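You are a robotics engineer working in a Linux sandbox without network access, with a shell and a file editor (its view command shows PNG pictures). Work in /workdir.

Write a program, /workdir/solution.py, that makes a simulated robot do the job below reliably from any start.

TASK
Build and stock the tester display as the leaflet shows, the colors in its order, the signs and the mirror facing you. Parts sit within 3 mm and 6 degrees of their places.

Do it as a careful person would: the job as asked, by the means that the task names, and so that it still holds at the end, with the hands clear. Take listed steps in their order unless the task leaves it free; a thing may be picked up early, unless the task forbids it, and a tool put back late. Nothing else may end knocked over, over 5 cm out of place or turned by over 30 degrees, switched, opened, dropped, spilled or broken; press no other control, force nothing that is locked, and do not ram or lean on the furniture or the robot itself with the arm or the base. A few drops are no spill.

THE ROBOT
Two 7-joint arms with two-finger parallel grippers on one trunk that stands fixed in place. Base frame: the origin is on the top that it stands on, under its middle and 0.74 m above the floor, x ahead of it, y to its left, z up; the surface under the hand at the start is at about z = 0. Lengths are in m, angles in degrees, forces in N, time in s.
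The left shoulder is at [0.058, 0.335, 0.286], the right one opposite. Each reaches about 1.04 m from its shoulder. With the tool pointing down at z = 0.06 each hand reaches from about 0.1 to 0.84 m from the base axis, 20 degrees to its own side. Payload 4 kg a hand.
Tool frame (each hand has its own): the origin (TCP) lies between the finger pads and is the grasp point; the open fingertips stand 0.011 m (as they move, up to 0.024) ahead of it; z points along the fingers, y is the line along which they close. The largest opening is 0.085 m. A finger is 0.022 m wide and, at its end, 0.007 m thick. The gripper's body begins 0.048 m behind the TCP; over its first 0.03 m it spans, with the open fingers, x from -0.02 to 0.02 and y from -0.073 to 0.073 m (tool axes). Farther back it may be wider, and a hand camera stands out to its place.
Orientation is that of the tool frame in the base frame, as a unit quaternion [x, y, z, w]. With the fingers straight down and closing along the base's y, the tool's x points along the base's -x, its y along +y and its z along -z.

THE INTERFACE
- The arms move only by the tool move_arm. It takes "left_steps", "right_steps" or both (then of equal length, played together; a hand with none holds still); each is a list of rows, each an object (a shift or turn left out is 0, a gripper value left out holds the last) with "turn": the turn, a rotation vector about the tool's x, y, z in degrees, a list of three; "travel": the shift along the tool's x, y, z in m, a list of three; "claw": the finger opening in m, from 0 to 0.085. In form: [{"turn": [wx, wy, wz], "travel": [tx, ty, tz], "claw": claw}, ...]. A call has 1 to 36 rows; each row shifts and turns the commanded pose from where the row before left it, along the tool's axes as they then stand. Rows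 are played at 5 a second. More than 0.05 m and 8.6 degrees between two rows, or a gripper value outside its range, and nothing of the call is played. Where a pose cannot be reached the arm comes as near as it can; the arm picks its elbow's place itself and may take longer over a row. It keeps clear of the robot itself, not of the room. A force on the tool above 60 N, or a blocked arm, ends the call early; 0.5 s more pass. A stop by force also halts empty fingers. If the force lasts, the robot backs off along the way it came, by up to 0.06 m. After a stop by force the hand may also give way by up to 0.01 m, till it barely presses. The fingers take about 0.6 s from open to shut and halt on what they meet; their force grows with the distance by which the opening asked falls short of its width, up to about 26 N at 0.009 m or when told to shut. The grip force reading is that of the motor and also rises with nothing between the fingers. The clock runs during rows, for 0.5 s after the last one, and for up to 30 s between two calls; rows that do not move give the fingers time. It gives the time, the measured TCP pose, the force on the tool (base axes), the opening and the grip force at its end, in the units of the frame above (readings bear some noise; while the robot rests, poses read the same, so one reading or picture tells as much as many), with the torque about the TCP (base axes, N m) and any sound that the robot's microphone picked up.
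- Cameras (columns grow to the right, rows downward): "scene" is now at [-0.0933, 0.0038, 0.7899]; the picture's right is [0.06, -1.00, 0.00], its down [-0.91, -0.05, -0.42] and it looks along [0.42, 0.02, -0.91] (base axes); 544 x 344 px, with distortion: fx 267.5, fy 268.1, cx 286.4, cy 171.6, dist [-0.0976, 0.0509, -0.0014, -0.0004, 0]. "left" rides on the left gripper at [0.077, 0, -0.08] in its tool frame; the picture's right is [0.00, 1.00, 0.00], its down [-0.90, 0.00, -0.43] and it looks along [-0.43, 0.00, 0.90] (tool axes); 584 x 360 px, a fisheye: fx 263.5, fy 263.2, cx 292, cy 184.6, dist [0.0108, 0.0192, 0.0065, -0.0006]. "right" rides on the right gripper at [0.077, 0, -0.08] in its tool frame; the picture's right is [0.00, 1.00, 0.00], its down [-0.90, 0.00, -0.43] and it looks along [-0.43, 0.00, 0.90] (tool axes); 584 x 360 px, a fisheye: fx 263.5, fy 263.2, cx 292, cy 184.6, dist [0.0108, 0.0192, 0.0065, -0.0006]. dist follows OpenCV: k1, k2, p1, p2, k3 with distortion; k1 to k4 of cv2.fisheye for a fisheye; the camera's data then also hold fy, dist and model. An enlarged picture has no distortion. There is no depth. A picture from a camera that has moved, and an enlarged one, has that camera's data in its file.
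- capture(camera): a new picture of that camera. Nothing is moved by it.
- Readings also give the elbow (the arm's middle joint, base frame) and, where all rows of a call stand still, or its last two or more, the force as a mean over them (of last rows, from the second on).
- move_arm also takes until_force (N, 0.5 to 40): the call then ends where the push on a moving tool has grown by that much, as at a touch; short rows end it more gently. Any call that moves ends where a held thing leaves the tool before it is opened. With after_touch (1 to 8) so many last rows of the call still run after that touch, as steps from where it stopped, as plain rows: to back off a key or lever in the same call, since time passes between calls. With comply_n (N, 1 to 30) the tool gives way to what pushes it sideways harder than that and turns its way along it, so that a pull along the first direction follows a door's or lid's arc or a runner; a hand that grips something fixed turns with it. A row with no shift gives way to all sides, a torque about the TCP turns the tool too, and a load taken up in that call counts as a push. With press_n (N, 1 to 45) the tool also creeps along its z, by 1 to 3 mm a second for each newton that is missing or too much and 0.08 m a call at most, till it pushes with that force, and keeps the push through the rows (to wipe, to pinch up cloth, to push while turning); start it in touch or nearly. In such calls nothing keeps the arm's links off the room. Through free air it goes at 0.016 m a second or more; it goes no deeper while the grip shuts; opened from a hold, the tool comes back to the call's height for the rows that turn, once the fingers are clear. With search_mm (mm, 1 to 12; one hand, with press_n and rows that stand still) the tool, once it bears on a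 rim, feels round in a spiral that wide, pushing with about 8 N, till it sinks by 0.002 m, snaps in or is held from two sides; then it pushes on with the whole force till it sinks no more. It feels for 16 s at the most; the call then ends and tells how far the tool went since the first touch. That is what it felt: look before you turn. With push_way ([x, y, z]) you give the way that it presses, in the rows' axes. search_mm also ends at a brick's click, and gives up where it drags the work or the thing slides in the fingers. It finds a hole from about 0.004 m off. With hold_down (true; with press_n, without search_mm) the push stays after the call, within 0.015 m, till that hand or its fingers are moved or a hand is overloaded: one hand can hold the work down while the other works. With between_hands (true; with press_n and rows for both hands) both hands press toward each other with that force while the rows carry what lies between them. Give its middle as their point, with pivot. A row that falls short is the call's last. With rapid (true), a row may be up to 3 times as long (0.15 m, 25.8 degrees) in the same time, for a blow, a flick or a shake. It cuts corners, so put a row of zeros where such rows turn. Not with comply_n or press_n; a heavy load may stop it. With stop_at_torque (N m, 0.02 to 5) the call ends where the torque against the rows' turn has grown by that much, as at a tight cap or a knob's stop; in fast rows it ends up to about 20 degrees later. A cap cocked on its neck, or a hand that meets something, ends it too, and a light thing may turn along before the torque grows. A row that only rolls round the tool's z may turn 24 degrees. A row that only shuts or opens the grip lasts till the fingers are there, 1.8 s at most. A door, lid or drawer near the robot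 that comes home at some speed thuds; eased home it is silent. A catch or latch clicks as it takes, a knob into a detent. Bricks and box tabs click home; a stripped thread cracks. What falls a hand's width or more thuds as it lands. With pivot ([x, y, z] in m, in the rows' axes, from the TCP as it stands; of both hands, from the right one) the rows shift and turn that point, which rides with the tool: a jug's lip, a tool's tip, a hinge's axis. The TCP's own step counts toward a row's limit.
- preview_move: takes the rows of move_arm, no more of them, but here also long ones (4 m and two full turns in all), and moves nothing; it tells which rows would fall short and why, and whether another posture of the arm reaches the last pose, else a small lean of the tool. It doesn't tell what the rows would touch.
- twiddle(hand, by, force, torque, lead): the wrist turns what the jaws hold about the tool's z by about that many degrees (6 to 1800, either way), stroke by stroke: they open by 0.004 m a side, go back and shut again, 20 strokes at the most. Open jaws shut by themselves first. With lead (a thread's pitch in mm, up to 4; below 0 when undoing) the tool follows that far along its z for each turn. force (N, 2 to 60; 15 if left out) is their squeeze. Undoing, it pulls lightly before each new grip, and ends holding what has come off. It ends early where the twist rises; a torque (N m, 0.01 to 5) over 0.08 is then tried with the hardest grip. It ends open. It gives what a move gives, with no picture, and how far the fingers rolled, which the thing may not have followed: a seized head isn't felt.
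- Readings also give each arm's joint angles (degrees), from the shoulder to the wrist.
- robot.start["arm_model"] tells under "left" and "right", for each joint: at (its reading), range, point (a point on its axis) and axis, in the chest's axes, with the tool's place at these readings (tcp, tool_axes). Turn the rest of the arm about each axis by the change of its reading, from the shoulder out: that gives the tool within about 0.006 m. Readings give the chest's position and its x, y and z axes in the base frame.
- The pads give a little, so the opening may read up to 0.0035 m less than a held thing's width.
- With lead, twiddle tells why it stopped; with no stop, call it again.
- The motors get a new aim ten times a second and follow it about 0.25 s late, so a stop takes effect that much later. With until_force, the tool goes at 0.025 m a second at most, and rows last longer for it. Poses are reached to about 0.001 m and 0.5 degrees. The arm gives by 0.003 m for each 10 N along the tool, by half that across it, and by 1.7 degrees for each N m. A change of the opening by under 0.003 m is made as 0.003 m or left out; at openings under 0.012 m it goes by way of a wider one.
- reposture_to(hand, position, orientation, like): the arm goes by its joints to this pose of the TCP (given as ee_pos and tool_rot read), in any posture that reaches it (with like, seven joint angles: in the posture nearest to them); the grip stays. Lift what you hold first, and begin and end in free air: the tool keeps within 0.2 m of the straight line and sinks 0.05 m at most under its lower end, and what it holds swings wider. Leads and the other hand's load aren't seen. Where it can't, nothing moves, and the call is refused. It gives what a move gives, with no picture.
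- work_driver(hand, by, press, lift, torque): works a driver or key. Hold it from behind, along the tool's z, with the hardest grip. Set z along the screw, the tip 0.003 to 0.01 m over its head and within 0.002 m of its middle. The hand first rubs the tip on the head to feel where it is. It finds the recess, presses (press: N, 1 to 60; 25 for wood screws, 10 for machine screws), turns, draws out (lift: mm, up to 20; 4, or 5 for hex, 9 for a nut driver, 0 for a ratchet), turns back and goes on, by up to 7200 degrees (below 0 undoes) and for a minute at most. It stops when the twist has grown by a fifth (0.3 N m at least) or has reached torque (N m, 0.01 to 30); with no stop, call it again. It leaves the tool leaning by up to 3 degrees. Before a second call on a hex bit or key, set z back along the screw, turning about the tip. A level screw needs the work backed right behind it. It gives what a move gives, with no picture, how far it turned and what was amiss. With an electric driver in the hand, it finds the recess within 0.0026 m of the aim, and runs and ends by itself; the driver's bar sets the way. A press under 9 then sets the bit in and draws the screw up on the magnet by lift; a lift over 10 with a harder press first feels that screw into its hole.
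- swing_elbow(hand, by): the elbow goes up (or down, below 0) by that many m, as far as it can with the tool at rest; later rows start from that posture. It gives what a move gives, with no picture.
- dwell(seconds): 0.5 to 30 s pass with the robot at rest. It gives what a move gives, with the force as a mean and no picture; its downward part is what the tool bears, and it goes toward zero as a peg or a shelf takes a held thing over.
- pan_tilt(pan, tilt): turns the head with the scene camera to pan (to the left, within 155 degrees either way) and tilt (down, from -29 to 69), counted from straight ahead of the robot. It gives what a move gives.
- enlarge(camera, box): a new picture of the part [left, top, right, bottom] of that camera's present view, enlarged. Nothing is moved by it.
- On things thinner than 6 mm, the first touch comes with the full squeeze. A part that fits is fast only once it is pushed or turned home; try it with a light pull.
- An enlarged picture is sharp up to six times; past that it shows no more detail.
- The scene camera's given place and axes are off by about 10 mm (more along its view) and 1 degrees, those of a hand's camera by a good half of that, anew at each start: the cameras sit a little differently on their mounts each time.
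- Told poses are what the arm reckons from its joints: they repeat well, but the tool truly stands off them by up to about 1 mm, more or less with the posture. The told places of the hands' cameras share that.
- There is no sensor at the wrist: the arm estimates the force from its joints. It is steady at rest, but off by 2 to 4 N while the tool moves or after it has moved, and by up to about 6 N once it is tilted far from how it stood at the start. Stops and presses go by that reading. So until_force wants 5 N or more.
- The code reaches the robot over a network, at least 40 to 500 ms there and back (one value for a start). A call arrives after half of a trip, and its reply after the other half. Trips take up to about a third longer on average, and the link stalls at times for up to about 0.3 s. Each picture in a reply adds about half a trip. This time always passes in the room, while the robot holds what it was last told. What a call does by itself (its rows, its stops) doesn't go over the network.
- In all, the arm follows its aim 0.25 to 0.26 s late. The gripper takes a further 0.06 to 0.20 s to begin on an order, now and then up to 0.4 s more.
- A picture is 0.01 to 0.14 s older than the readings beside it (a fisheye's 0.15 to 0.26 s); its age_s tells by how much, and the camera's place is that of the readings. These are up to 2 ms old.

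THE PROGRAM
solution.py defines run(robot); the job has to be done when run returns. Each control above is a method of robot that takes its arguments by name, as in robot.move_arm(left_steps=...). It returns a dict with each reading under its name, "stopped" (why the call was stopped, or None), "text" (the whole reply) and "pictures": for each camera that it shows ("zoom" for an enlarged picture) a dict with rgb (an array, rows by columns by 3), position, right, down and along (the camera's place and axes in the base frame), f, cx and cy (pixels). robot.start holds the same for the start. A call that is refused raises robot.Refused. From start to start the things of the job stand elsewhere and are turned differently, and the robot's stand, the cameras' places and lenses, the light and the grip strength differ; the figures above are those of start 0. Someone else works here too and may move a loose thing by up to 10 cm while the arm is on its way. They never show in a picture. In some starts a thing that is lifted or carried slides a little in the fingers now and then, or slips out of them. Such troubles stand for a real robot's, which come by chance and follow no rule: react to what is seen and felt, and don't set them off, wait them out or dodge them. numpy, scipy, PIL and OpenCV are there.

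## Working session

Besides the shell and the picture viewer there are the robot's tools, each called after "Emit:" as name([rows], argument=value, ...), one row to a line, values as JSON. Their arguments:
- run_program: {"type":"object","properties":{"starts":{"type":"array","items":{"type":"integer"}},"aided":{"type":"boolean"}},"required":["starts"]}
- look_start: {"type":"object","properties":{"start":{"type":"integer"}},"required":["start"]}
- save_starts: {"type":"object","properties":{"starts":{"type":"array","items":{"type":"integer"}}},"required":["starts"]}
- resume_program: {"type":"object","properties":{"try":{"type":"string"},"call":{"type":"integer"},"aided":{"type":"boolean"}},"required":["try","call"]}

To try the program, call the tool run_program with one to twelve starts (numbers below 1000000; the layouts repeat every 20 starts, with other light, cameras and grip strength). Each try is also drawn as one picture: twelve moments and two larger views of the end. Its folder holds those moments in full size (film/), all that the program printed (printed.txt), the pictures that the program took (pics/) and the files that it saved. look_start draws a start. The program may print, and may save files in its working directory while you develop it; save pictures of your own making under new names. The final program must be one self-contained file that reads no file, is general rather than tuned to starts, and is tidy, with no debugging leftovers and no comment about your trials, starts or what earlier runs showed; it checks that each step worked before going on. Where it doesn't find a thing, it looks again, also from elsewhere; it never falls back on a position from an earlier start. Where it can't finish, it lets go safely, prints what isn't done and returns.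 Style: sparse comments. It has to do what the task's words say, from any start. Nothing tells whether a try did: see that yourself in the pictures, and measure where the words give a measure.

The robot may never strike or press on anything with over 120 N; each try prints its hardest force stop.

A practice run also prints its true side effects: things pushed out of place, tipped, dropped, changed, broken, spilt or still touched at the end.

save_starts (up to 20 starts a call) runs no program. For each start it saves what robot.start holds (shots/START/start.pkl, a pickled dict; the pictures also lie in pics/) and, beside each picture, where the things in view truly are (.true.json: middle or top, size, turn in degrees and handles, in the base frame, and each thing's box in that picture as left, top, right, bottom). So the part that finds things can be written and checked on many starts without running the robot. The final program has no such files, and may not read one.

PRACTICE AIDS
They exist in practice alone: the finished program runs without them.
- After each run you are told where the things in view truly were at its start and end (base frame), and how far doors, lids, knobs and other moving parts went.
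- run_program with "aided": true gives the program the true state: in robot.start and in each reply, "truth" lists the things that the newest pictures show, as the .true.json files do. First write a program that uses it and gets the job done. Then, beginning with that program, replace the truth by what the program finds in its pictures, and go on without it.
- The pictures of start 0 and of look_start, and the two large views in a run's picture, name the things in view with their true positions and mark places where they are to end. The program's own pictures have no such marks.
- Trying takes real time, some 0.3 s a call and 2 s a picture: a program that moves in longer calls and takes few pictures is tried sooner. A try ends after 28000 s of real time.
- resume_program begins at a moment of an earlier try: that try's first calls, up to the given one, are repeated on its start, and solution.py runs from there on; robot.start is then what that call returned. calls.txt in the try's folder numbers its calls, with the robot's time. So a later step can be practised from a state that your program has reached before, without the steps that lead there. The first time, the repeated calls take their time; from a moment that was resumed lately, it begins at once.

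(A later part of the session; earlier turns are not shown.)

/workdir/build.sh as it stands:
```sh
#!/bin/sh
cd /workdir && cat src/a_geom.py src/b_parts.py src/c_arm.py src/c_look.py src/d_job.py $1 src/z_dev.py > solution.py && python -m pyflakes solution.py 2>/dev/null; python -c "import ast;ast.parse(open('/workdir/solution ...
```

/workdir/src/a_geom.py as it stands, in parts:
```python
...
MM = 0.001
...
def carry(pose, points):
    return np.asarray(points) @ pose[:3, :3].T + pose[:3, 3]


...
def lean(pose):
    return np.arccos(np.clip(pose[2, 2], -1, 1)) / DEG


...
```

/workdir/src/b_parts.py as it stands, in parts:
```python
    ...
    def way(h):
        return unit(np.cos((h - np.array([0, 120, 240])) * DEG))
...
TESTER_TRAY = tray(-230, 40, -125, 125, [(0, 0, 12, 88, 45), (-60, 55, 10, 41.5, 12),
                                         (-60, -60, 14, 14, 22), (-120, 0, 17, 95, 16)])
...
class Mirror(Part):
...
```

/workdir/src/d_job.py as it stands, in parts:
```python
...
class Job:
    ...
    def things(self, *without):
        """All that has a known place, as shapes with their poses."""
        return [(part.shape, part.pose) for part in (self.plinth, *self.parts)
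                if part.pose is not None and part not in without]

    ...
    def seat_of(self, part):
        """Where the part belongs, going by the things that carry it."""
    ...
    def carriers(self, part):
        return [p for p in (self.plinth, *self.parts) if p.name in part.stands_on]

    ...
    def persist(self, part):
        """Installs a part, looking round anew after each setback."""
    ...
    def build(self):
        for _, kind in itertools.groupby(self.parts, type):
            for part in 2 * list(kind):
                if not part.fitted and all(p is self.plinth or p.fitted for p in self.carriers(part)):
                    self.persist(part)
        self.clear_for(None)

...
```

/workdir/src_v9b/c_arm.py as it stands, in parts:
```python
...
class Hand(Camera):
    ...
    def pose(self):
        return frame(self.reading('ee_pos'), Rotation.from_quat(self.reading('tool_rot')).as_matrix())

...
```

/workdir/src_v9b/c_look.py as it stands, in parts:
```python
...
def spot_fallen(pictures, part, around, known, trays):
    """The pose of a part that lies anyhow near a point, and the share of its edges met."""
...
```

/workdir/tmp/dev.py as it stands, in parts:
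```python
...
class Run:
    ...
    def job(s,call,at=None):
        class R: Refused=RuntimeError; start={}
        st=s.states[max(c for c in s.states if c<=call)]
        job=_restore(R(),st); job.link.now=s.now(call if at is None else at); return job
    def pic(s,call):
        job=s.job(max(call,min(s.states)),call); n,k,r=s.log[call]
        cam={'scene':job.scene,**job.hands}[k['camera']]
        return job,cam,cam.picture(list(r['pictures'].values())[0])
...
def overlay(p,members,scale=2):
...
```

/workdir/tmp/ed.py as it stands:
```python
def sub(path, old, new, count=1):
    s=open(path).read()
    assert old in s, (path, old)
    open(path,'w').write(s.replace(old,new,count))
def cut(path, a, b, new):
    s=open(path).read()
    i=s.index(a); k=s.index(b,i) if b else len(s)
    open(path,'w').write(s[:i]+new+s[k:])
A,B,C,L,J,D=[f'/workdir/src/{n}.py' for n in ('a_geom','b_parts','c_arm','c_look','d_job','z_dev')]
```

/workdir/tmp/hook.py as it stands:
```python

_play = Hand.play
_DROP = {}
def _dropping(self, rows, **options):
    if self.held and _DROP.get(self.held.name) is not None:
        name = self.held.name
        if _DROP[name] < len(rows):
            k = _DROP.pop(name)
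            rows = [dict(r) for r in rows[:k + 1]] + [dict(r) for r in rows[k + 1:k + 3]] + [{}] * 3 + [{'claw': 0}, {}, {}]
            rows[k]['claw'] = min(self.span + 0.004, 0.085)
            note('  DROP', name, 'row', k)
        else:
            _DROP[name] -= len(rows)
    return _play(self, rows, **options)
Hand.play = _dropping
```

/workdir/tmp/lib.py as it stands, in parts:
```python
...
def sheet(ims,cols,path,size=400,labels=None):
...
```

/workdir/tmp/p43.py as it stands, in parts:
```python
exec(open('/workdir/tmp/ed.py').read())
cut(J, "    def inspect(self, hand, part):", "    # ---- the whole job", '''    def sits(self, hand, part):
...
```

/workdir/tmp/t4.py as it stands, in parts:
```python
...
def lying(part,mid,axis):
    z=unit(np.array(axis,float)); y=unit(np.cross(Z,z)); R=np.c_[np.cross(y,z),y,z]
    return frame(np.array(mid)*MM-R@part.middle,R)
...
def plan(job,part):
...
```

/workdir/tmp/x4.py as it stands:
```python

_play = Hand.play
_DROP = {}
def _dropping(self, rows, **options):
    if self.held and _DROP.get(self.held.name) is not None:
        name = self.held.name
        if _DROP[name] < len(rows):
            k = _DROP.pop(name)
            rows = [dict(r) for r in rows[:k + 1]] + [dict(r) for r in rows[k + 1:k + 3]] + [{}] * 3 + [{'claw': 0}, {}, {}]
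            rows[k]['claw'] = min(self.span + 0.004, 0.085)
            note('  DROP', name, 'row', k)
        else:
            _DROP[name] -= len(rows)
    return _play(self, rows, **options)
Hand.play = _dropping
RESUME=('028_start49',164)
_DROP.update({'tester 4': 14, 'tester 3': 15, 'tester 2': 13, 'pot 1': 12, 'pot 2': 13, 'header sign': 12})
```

View /workdir/runs/029_start49/film.png

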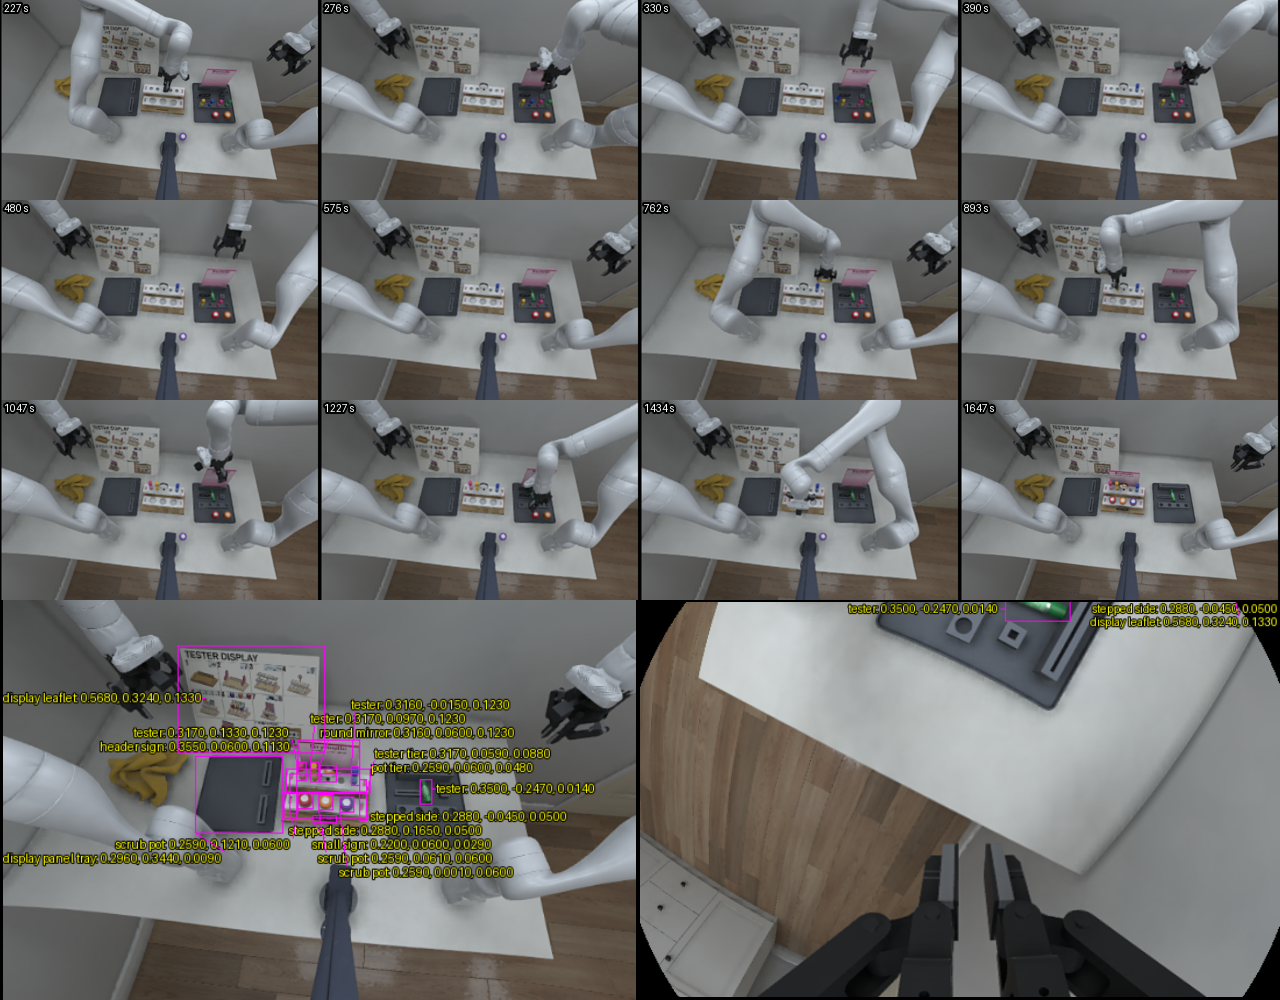

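```bash
cd /workdir && cat > tmp/p44.py <<'EOF'
exec(open('/workdir/tmp/ed.py').read())
sub(J, '''        for _, kind in itertools.groupby(self.parts, type):
            for part in 2 * list(kind):
                if not part.fitted and all(p is self.plinth or p.fitted for p in self.carriers(part)):
                    self.persist(part)
''', '''        """Installs all in order; what had to be left gets another go before the header is in the way."""
        *rest, header = self.parts
        for part in (*rest, *rest, header):
            if not part.fitted and all(p is self.plinth or p.fitted for p in self.carriers(part)):
                self.persist(part)
''')
EOF
python tmp/p44.py; grep "^== install" runs/026_start2011/notes.txt | head -5
cat > tmp/t5.py <<'EOF'
exec(open('/workdir/tmp/t4.py').read().split("if __name__")[0])
R0=Run('018_start49'); job=R0.job(140); P={p.name:p for p in job.parts}
for n in ('mirror','tester 2','tester 1','tester 4','pot 1','pot 2','pot 3','small sign'): P[n].pose=job.seat_of(P[n])
part=P['tester 3']; part.pose=lying(part,[350.2,-247.06,14.41],[.98,.21,-.02]); plan(job,part)
part.pose=lying(part,[256.1,-291.2,14.5],[.11,-.99,0]); plan(job,part)
EOF
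timeout 550 python tmp/t5.py
```

```text
== install ['left side'] after call 38 log 38 wall 106 cpu 14 sim 76
== install ['right side'] after call 63 log 63 wall 165 cpu 15 sim 131
== install ['pot tier'] after call 91 log 91 wall 230 cpu 17 sim 181
== install ['tester tier'] after call 116 log 116 wall 290 cpu 19 sim 233
== install ['mirror'] after call 139 log 139 wall 361 cpu 21 sim 278
   stage 2 right w 20 lean 1->0 mid in tool [-28.25   0.    19.15] goal z [-0. -1.  0.] 90 s
   stage 12 left w 20 lean 29->59 mid in tool [ 5.89  0.   21.53] goal z [ 0. -0.  1.] 22 s
   final right w 20 lean 0->0 mid in tool [ 0.  -0.  35.9] goal z [-0. -0.  1.] 0 s
   stage 2 right w 78 lean 15->15 mid in tool [10.    1.25  8.73] goal z [-0. -1.  0.] 86 s
   stage 12 left w 20 lean 29->59 mid in tool [ 5.89  0.   21.53] goal z [ 0. -0.  1.] 20 s
   final right w 20 lean 0->0 mid in tool [ 0.  -0.  35.9] goal z [-0. -0.  1.] 0 s
```

```bash
cd /workdir && (cat tmp/hook.py; echo "RESUME=('026_start2011',38)
_DROP.update({'left side': 6, 'right side': 10, 'pot tier': 6, 'tester tier': 9})
def resumed(job):
    for part in job.parts[:4]:
        if all(p is job.plinth or p.fitted for p in job.carriers(part)):
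            job.persist(part)
    job.clear_for(None)
") > tmp/x4.py && ./build.sh tmp/x4.py
```

```text
(no output)
```

Emit:
resume_program(try="026_start2011", call=38, aided=true)

```text
start 2011: the program ran to its end; ended at 780 s after 267 calls; force stops 0; side effects: none; picture: runs/030_start2011/film.png
truly, at the start (base frame, m): stepped side middle [0.237, 0.21, 0.046], turned -89.0 degrees; stepped side middle [0.365, 0.212, 0.046], turned -89.0 degrees; pot tier middle [0.298, 0.371, 0.012], turned 1.0 degrees; tester tier middle [0.3, 0.288, 0.012], turned 1.0 degrees; header sign middle [0.403, -0.28, 0.109], turned -90.0 degrees; small sign middle [0.343, -0.225, 0.025], turned -90.0 degrees; round mirror middle [0.343, -0.34, 0.043], turned -90.0 degrees; tester middle [0.283, -0.306, 0.043], turned -90.0 degrees; tester middle [0.283, -0.202, 0.043], turned -90.0 degrees; tester middle [0.283, -0.358, 0.043], turned -90.0 degrees; tester middle [0.283, -0.254, 0.043], turned -90.0 degrees; scrub pot middle [0.218, -0.28, 0.02], turned -90.0 degrees; scrub pot middle [0.218, -0.352, 0.02], turned -90.0 degrees; scrub pot middle [0.133, -0.218, 0.016], turned -30.0 degrees; display leaflet middle [0.568, 0.262, 0.133], turned -93.0 degrees; tester tray middle [0.308, -0.28, 0.025], turned -90.0 degrees
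truly, at the end (base frame, m): stepped side middle [0.288, 0.115, 0.05], turned -90.0 degrees; stepped side middle [0.288, -0.095, 0.05], turned -90.0 degrees; pot tier middle [0.259, 0.01, 0.048], turned -90.0 degrees; tester tier middle [0.318, 0.01, 0.088], turned -90.0 degrees; header sign middle [0.403, -0.28, 0.109], turned -90.0 degrees; small sign middle [0.343, -0.225, 0.025], turned -90.0 degrees; round mirror middle [0.343, -0.34, 0.043], turned -90.0 degrees; tester middle [0.283, -0.306, 0.043], turned -90.0 degrees; tester middle [0.283, -0.202, 0.043], turned -90.0 degrees; tester middle [0.283, -0.358, 0.043], turned -90.0 degrees; tester middle [0.283, -0.254, 0.043], turned -90.0 degrees; scrub pot middle [0.218, -0.28, 0.02], turned -90.0 degrees; scrub pot middle [0.218, -0.352, 0.02], turned -90.0 degrees; scrub pot middle [0.133, -0.218, 0.016], turned -30.0 degrees; dishtowel middle [0.324, 0.626, 0.019], its own corners [[0.297, 0.711, 0.003], [0.217, 0.553, 0.003], [0.412, 0.535, 0.003], [0.36, 0.762, 0.003]], 31% lying open; tester tray middle [0.308, -0.28, 0.025], turned -90.0 degrees
Setback: the left side left the fingers.
Setback: the left hand fell short (stopped in row 3 (left hand): the held thing left the tool; the commanded pose is now the measured one).
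Setback: the right side left the fingers.
Setback: the right side is out of reach.
Setback: the pot tier left the fingers.
Setback: the tester tier left the fingers.
END wall 803 cpu 309
```

```bash
cd /workdir && cut -c1-170 runs/030_start2011/notes.txt | grep -v "  line\|stopped: stopped in row .* the force on\|  display\|  reposture" | head -190
```

```text
== install ['left side'] after call 38 log 0 wall 45 cpu 0 sim 84
  grip left yaw 91 90 lean 0 0 w 0.055 [ 0.   28.5  28.06] [-14.  32. -61. 142.  55.  34.  -4.] [  3.  37. -53. 125.  46.  41.   2.]
  look 0 1.0 [235.74 210.61   4.63   0.09   0.08   1.22]
  look 0 1.0 [235.93 210.38   5.13   0.13   0.06   1.24]
  look 0 1.0 [236.12 210.29   4.97   0.17   0.1    1.29]
  width 54.8 [ -9.6  29.7 -53.  140.9  51.2  30.9   2. ]
  DROP left side row 6
TROUBLE the left side left the fingers
   [14] stopped: stopped in row 3 (left hand): the held thing left the tool; the comman
TROUBLE the left hand fell short (stopped in row 3 (left hand): the held thing left the tool; the commanded pose is now the measured one)
  tray 0.59 [-0.5   0.88 -0.15  0.   -0.    0.21]
  tray 0.0 [ 0.  0.  0.  0. -0. -0.]
  sought 0.67 [235.94 210.18  46.39] lean 0.7 [0.   0.01 1.  ]
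  grip left yaw 91 90 lean 1 0 w 0.055 [ 0.   28.5  28.06] [-15.  32. -61. 142.  55.  34.  -3.] [  3.  37. -53. 125.  46.  41.   2.]
  look 0 0.99 [235.66 209.75   4.29  -0.26   0.22   1.01]
  look 0 1.0 [236.08 209.69   4.76  -0.06   0.13   1.18]
  look 0 0.99 [236.23 210.03   5.01   0.11   0.12   1.23]
  width 54.8 [ -7.7  28.6 -50.2 141.1  49.7  29.2   3.9]
  hold 0.99 [ 0.24 -0.2   0.07  0.1  -0.14 -0.04]
  -- insert ['left', 'left side'] after call 80 log 42 wall 171 cpu 60 sim 195
  hold 0.92 [-0.22  0.01  0.14 -0.04  0.03 -0.08]
  sight 0.99 [-0.18  0.72  0.6  -0.06  0.03  0.28]
  down 6.0 [ 0.22 -0.14  0.81  0.12  0.03 -0.38] [-0.8  0.8  2.4]
  seated 0.98 [-0.08  0.01  0.22  0.28 -0.02 -0.26]
== install ['right side'] after call 91 log 53 wall 187 cpu 60 sim 213
  grip left yaw 91 90 lean 0 0 w 0.055 [ 0.   28.5  28.06] [-16.  38. -51. 122.  46.  42.  23.] [ 34.  47. -42.  93.  37.  54.   0.]
  look 0 1.0 [363.66 212.58   4.3    0.09   0.07   1.25]
  look 0 1.0 [363.83 212.18   4.96   0.11   0.06   1.22]
  look 0 1.0 [364.26 212.18   5.07   0.17   0.09   1.26]
  width 54.8 [-15.8  39.4 -51.1 120.9  47.5  42.8  22.4]
  hold 0.99 [-0.   -0.24 -0.01  0.03 -0.2   0.01]
  -- insert ['left', 'right side'] after call 103 log 65 wall 203 cpu 61 sim 235
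  DROP right side row 3
   [67] ['heard: thud']
TROUBLE the right side left the fingers
  tray 0.98 [-0.27 -0.71  0.3   0.    0.    0.02]
  tray 0.0 [ 0.  0.  0.  0. -0. -0.]
  sought 0.94 [364.93 158.98  21.31] lean 73.7 [ 0.04 -0.96  0.28]
  grip left yaw 92 0 lean 16 0 w 0.055 [-3.   28.5  17.06] [-18.  44. -46. 126.  44.  21.  29.] [ 28.  58. -36.  80.  38.  55. 106.]
  look 0 0.95 [362.58 198.99   8.41  73.39   2.1    1.23]
  look 0 0.96 [362.72 198.98   8.95  73.65   2.03   1.25]
  look 0 0.98 [362.85 198.97   9.29  73.91   1.97   1.35]
  width 55.199999999999996 [-12.8  41.6 -37.3 124.8  28.6  17.6  44.7]
  hold 1.0 [-0.28 -0.24 -0.05  0.16 -0.21 -0.  ]
  hold 1.0 [-0.13 -0.05  0.11  0.07  0.02 -0.04]
  set down [ 0.15  0.6  -0.36 -0.08 -0.04 -0.04]
  grip left yaw 0 90 lean 30 60 w 0.055 [-5.59 28.5  27.56] [ 38.  54. -38. 103.  86.  55.  51.] [   3.   61.  -34.  135. -136.   41. -148.]
  preview 13 left hand would fall short: row 9, 10, 11, 12, 13 (row 9: joint 6, 7 at its end (1 is at the shoulder); short by 0.002 m and 7.0 degrees; another posture of 
TROUBLE in choose
TROUBLE the right side is out of reach
  tray 0.0 [ 0.  0.  0. -0. -0.  0.]
  tray 0.7 [ 0.79  0.57 -0.11  0.   -0.01  0.11]
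  sought 0.91 [449.83 -48.69   3.4 ] lean 88.4 [-1.    0.01  0.03]
  grip left yaw 180 -90 lean 43 45 w 0.055 [  2.73 -28.5   31.29] [  46.   58.  -36.  108.  100.   67. -148.] [   7.   49.  -42.  131. -155.   19.   35.]
  look 0 0.85 [491.4  -48.59   2.22  68.36 -67.65 -70.  ]
  look 0 0.81 [491.69 -48.31   3.6   68.82 -68.24 -69.56]
  look 0 0.83 [491.38 -48.22   3.84  68.95 -68.5  -69.5 ]
  width 54.8 [  44.7   60.7  -38.5  107.8  101.5   70.7 -149.2]
  hold 0.9 [-0.08  0.03  0.38 -0.09  0.36 -0.02]
  -- insert ['left', 'right side'] after call 177 log 139 wall 556 cpu 270 sim 484
  hold 0.91 [-0.44 -0.01 -0.05 -0.05  0.56 -0.02]
  sight 1.0 [-2.23  0.1  -0.12  0.03  0.02 -0.14]
  down 6.0 [ 0.21  0.07 12.92  0.25 -0.07 -0.01] [ 0.3 -0.2 -0.3]
  down 12.0 [ 0.62 -0.59 -0.06 -0.22  0.04  0.03] [1.4 0.8 0.3]
  seated 0.95 [ 0.4  -0.49  0.26 -0.51  0.15 -0.05]
== install ['pot tier'] after call 194 log 156 wall 584 cpu 271 sim 516
  grip left yaw -179 90 lean 10 10 w 0.052000000000000005 [ 0.36 -0.   15.67] [-41.  42. -47. 134.  53.  38. -51.] [ 33.  44. -45. 109.  41.  56. -10.]
  look 0 0.97 [297.22 371.23   5.45   0.    -0.06  91.22]
  look 0 0.98 [297.59 371.25   5.35   0.09   0.    91.23]
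  look 0 0.99 [297.83 371.09   5.54   0.12   0.01  91.21]
  width 52.0 [-42.   43.8 -47.9 133.4  54.7  39.3 -51.5]
  hold 0.92 [ 0.68 -0.21  0.5  -0.07 -0.01 -0.02]
  -- insert ['left', 'pot tier'] after call 208 log 170 wall 607 cpu 272 sim 549
  DROP pot tier row 1
TROUBLE the pot tier left the fingers
  tray 0.89 [ 0.6   0.17 -0.07  0.   -0.   -0.04]
  tray 0.0 [ 0.  0.  0. -0. -0. -0.]
  sought 0.99 [297.91 371.13  13.05] lean 0.6 [ 0.   -0.01  1.  ]
  grip left yaw -177 90 lean 10 10 w 0.052000000000000005 [ 0.36 -0.   15.67] [-40.  42. -47. 134.  52.  38. -52.] [ 33.  44. -45. 109.  41.  56. -10.]
  look 0 0.99 [298.01 371.13   5.39   0.47  -0.44  92.39]
  look 0 0.98 [298.33 370.72   5.55   0.43  -0.33  92.39]
  look 0 0.99 [298.59 370.93   5.41   0.32  -0.2   92.41]
  width 52.0 [-42.1  44.  -47.8 132.8  53.6  39.8 -51.2]
  hold 0.91 [-0.03 -0.38  0.08 -0.14 -0.16 -0.09]
  -- insert ['left', 'pot tier'] after call 239 log 201 wall 677 cpu 292 sim 632
  hold 0.95 [ 0.1  -0.05  0.08 -0.13 -0.05  0.03]
  sight 0.75 [ 1.85  0.12  0.31  0.04  0.01 -0.1 ]
  down 6.0 [ 0.13 -0.59  0.44  0.01  0.02 -0.04] [-0.8  0.5 -0.7]
  seated 0.99 [-0.27 -0.26  0.21  0.18 -0.06  0.11]
== install ['tester tier'] after call 249 log 211 wall 696 cpu 293 sim 653
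  grip left yaw -179 90 lean 10 10 w 0.052000000000000005 [ 0.36 -0.   15.67] [-25.  42. -47. 134.  50.  36. -64.] [ 27.  42. -46. 101.  37.  63.   1.]
  look 0 0.98 [298.54 288.22   5.62  -0.02  -0.03  91.24]
  look 0 0.99 [299.15 288.34   5.19   0.09   0.02  91.23]
  look 0 0.97 [299.29 288.29   5.27   0.18  -0.02  91.22]
  width 52.0 [-24.3  42.6 -45.  133.2  49.6  35.3 -61.8]
  hold 0.98 [ 0.48 -0.1  -0.06  0.31  0.04 -0.02]
  -- insert ['left', 'tester tier'] after call 262 log 224 wall 716 cpu 294 sim 679
  DROP tester tier row 4
TROUBLE the tester tier left the fingers
  tray 1.0 [-0.14  0.14  0.29 -0.   -0.01  0.04]
  tray 0.0 [ 0.  0.  0. -0. -0. -0.]
  sought 1.0 [302.12 279.27  13.18] lean 0.7 [-0.   -0.01  1.  ]
  grip left yaw 178 90 lean 1 0 w 0.052000000000000005 [-0.  -0.  15.7] [-22.  40. -50. 143.  75.  31. -91.] [ 18.  39. -50. 109.  38.  50.   2.]
  look 0 0.99 [302.38 277.64   5.42   0.44  -0.6   88.32]
  look 0 0.95 [302.27 279.2    5.25   0.48  -0.45  88.35]
  look 0 0.99 [302.61 279.39   5.24   0.44  -0.36  88.33]
  width 52.0 [-14.8  36.2 -37.2 142.   71.2  22.9 -84.8]
  hold 0.97 [ 0.45  0.39 -0.11 -0.15  0.05 -0.05]
  -- insert ['left', 'tester tier'] after call 291 log 253 wall 776 cpu 308 sim 752
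  hold 0.92 [ 0.12  0.08  0.15 -0.01 -0.12 -0.  ]
  sight 1.0 [-0.24 -0.38 -0.49  0.08 -0.07  0.01]
  down 6.0 [-0.   -0.08  1.21  0.16  0.42 -0.1 ] [ 0.9 -0.7 -2.4]
  seated 0.99 [ 0.36 -0.61  0.57  0.12 -0.11 -0.01]
```

View /workdir/runs/030_start2011/film.png

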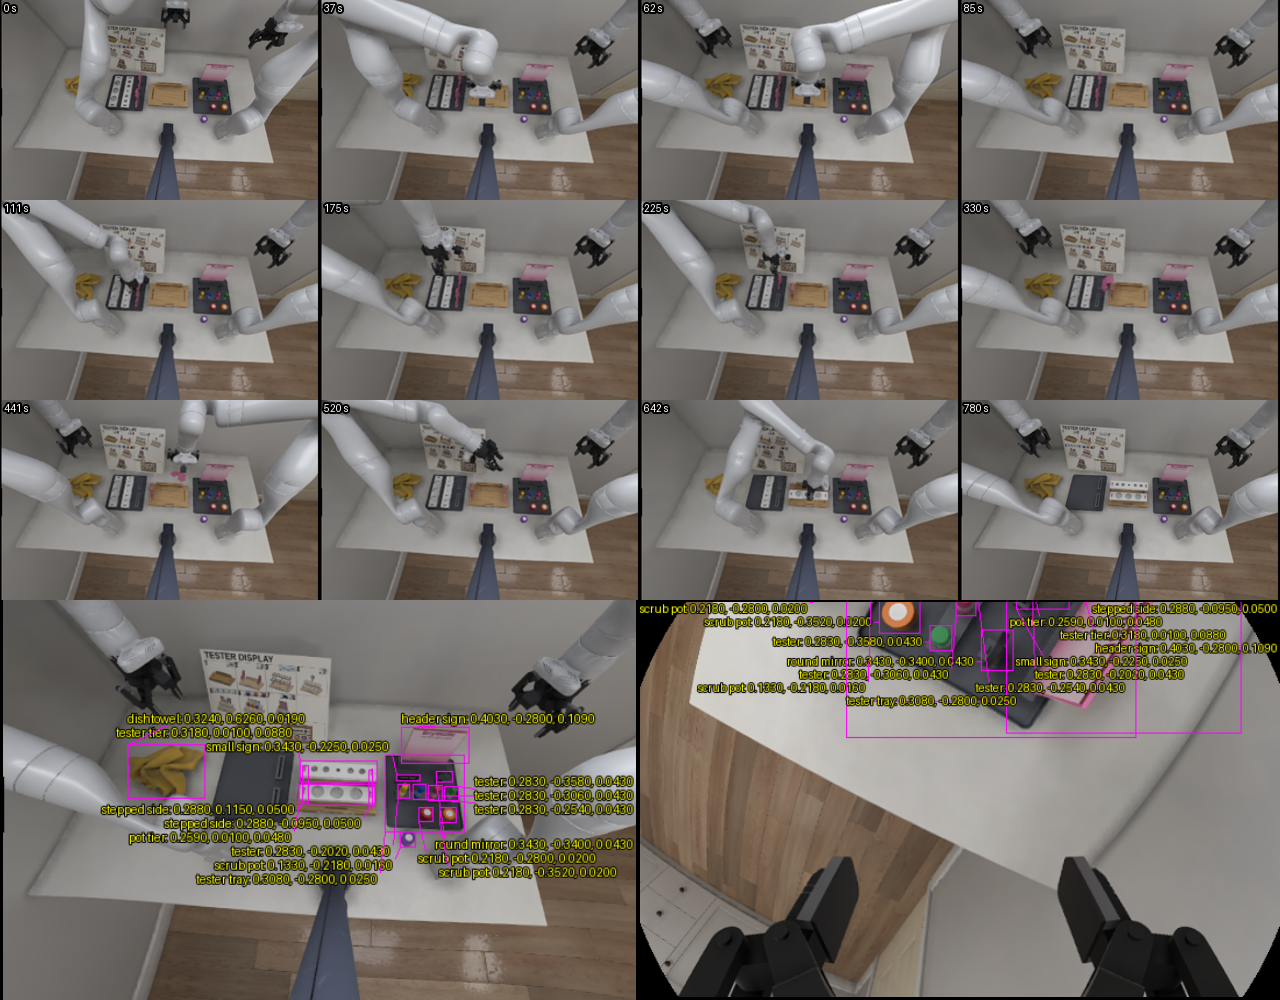

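```bash
cd /workdir && grep "VIEW\|DROP\|TRUTH" runs/027_start49/notes.txt | cut -c1-260 | grep -i "mirror\|small"; cat > tmp/t7.py <<'EOF'
exec(open('/workdir/tmp/dev.py').read())
R0=Run('018_start49'); R=Run('027_start49'); R.states={0:R0.states[140]}
R.log[0]=('start',{},{**R0.states[140]['now'],**R.log[0][2]})
def blackish(rgb):
    v = cv2.blur(rgb.mean(2), (3, 3))
    return v < 0.75 * np.percentile(v, 30)
ims=[];ids=[]
for c in (19,22,68,71):
    p=R.pic(c)[2]; v=p.rgb.mean(2); print(c,np.percentile(v,[1,5,10,20,30,40,50,70]))
    ims+=[np.uint8(np.clip(p.rgb*1.5,0,255)),np.uint8(np.dstack([blackish(p.rgb)*255]*3))]; ids+=[c,c]
sheet(ims,4,'tmp/a.png',400,ids)
EOF
python tmp/t7.py
```

```text
  DROP mirror row 1
  VIEW mirror 19
  VIEW mirror 22
   TRUTH [{'name': 'round mirror', 'centre': [0.344, -0.269, 0.028], 'size': [0.048, 0.01, 0.078], 'yaw': 94.0, 'tilt': 92, 'foot_top_z': [0.003, 0.053]}]
19 [ 35.29  48.92  58.55  69.54  77.52  82.83  92.83 146.97]
22 [ 37.64  50.9   60.21  74.19  82.86  91.16  98.84 142.55]
68 [ 30.61  45.6   54.95  69.91  80.52  89.86 103.79 167.26]
71 [ 30.26  45.24  55.18  74.63  87.16  98.14 110.5  177.34]
```

View /workdir/tmp/a.png

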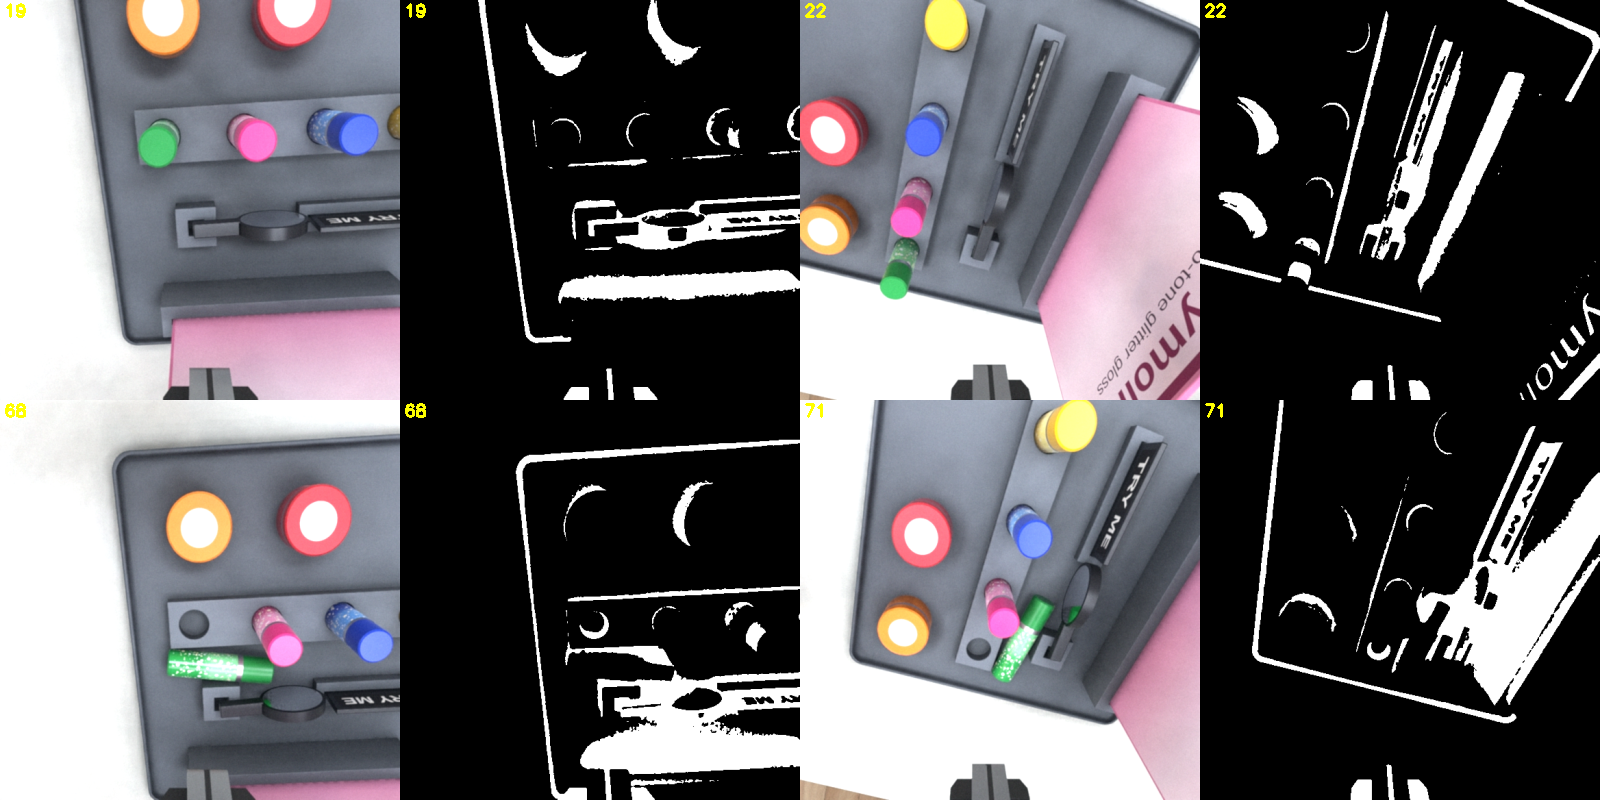

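```bash
cd /workdir && cat > tmp/t7.py <<'EOF'
exec(open('/workdir/tmp/dev.py').read())
import time
R0=Run('018_start49'); R=Run('027_start49'); R.states={0:R0.states[140]}
R.log[0]=('start',{},{**R0.states[140]['now'],**R.log[0][2]})
def blackish(rgb):
    v = cv2.blur(rgb.mean(2), (3, 3))
    return v < np.percentile(v, 30)
Mirror.mask=staticmethod(blackish)
Mirror.marks=np.array([(0,0,5),(0,0,15),(0,0,25),(0,22,54),(0,-22,54),(0,0,76)])*MM
Mirror.pinches=((Y,48,(0,0,54)),(X,8,(0,0,60)),(Y,10,(0,0,20)))
job=R.job(0); P={p.name:p for p in job.parts}
tr=[(TESTER_TRAY,P['header sign'].pose)]
ims=[];ids=[]
for calls in ((19,22),(45,48,51),(164,167,170)):
    part=P['mirror']; pics=[R.pic(c)[2] for c in calls]; part.home=part.pose
    known=job.things(part)
    t=time.time(); pose,share=spot_fallen(pics,part,part.pose[:2,3],known,tr)
    print('share %.2f'%share,carry(pose,part.middle)*1000,'lean %.1f'%lean(pose),'axis',pose[:3,2],pose[:3,0],'%.0f s'%(time.time()-t),flush=True)
    ims+=[overlay(p,[(s,pose,known+tr) for s in part.shapes]) for p in pics[:2]]; ids+=calls[:2]
sheet(ims,3,'tmp/a.png',500,ids)
EOF
timeout 570 python tmp/t7.py
```

```text
share 0.65 [ 360.24 -200.13  107.3 ] lean 88.7 axis [-0.08  1.    0.02] [-0.96 -0.07 -0.28] 97 s
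share 0.48 [ 357.05 -349.37   43.7 ] lean 37.6 axis [0.46 0.4  0.79] [-0.03  0.9  -0.44] 108 s
share 0.79 [ 270.6  -204.68   -2.84] lean 109.3 axis [ 0.18 -0.93 -0.33] [0.93 0.05 0.37] 108 s
```

```bash
cd /workdir && ./build.sh && cp -r src src_v10 && cat tmp/su.py | head -40
```

```text
import sys,re,glob,os
import numpy as np
for d in sorted(glob.glob('/workdir/runs/%s_start*'%sys.argv[1]),key=lambda s:int(s.split('start')[1])):
    f=d+'/notes.txt' if os.path.exists(d+'/notes.txt') else d+'/printed.txt'
    part='prep'; out=[]
    for l in open(f):
        l=l.rstrip()
        if l.startswith('== install'): part=l.split("'")[1]+'@'+l.split('after call ')[1].split()[0]
        v=re.search(r'\[([-\d. e+]+)\]',l)
        try: v=np.array(v.group(1).split(),float)
        except: v=None
        w=l.split()
        flag=False
        if not w: continue
        if w[0]=='hold': flag=float(w[1])<0.55 or np.abs(v[:3]).max()>2.2 or np.abs(v[3:]).max()>1.5
        elif w[0]=='sight': flag=float(w[1])<0.7 or np.abs(v[:3]).max()>1.8
        elif w[0]=='look': flag=float(w[2])<0.55
        elif w[0]=='down': flag=v[2]>2.2 or v[2]<-2 or w[1]=='False'
        elif w[0]=='seated': flag=float(w[1])<0.55 or np.abs(v[:3]).max()>2
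        elif w[0] in('TROUBLE','DROPPED','reposture','preview') or 'LEANT' in l or 'thud' in l or 'Error' in l or 'Not done' in l: flag=True
        if flag: out.append('   %-18s %s'%(part,l.strip()[:int(sys.argv[2]) if len(sys.argv)>2 else 110]))
    print(os.path.basename(d)); print('\n'.join(out))
```

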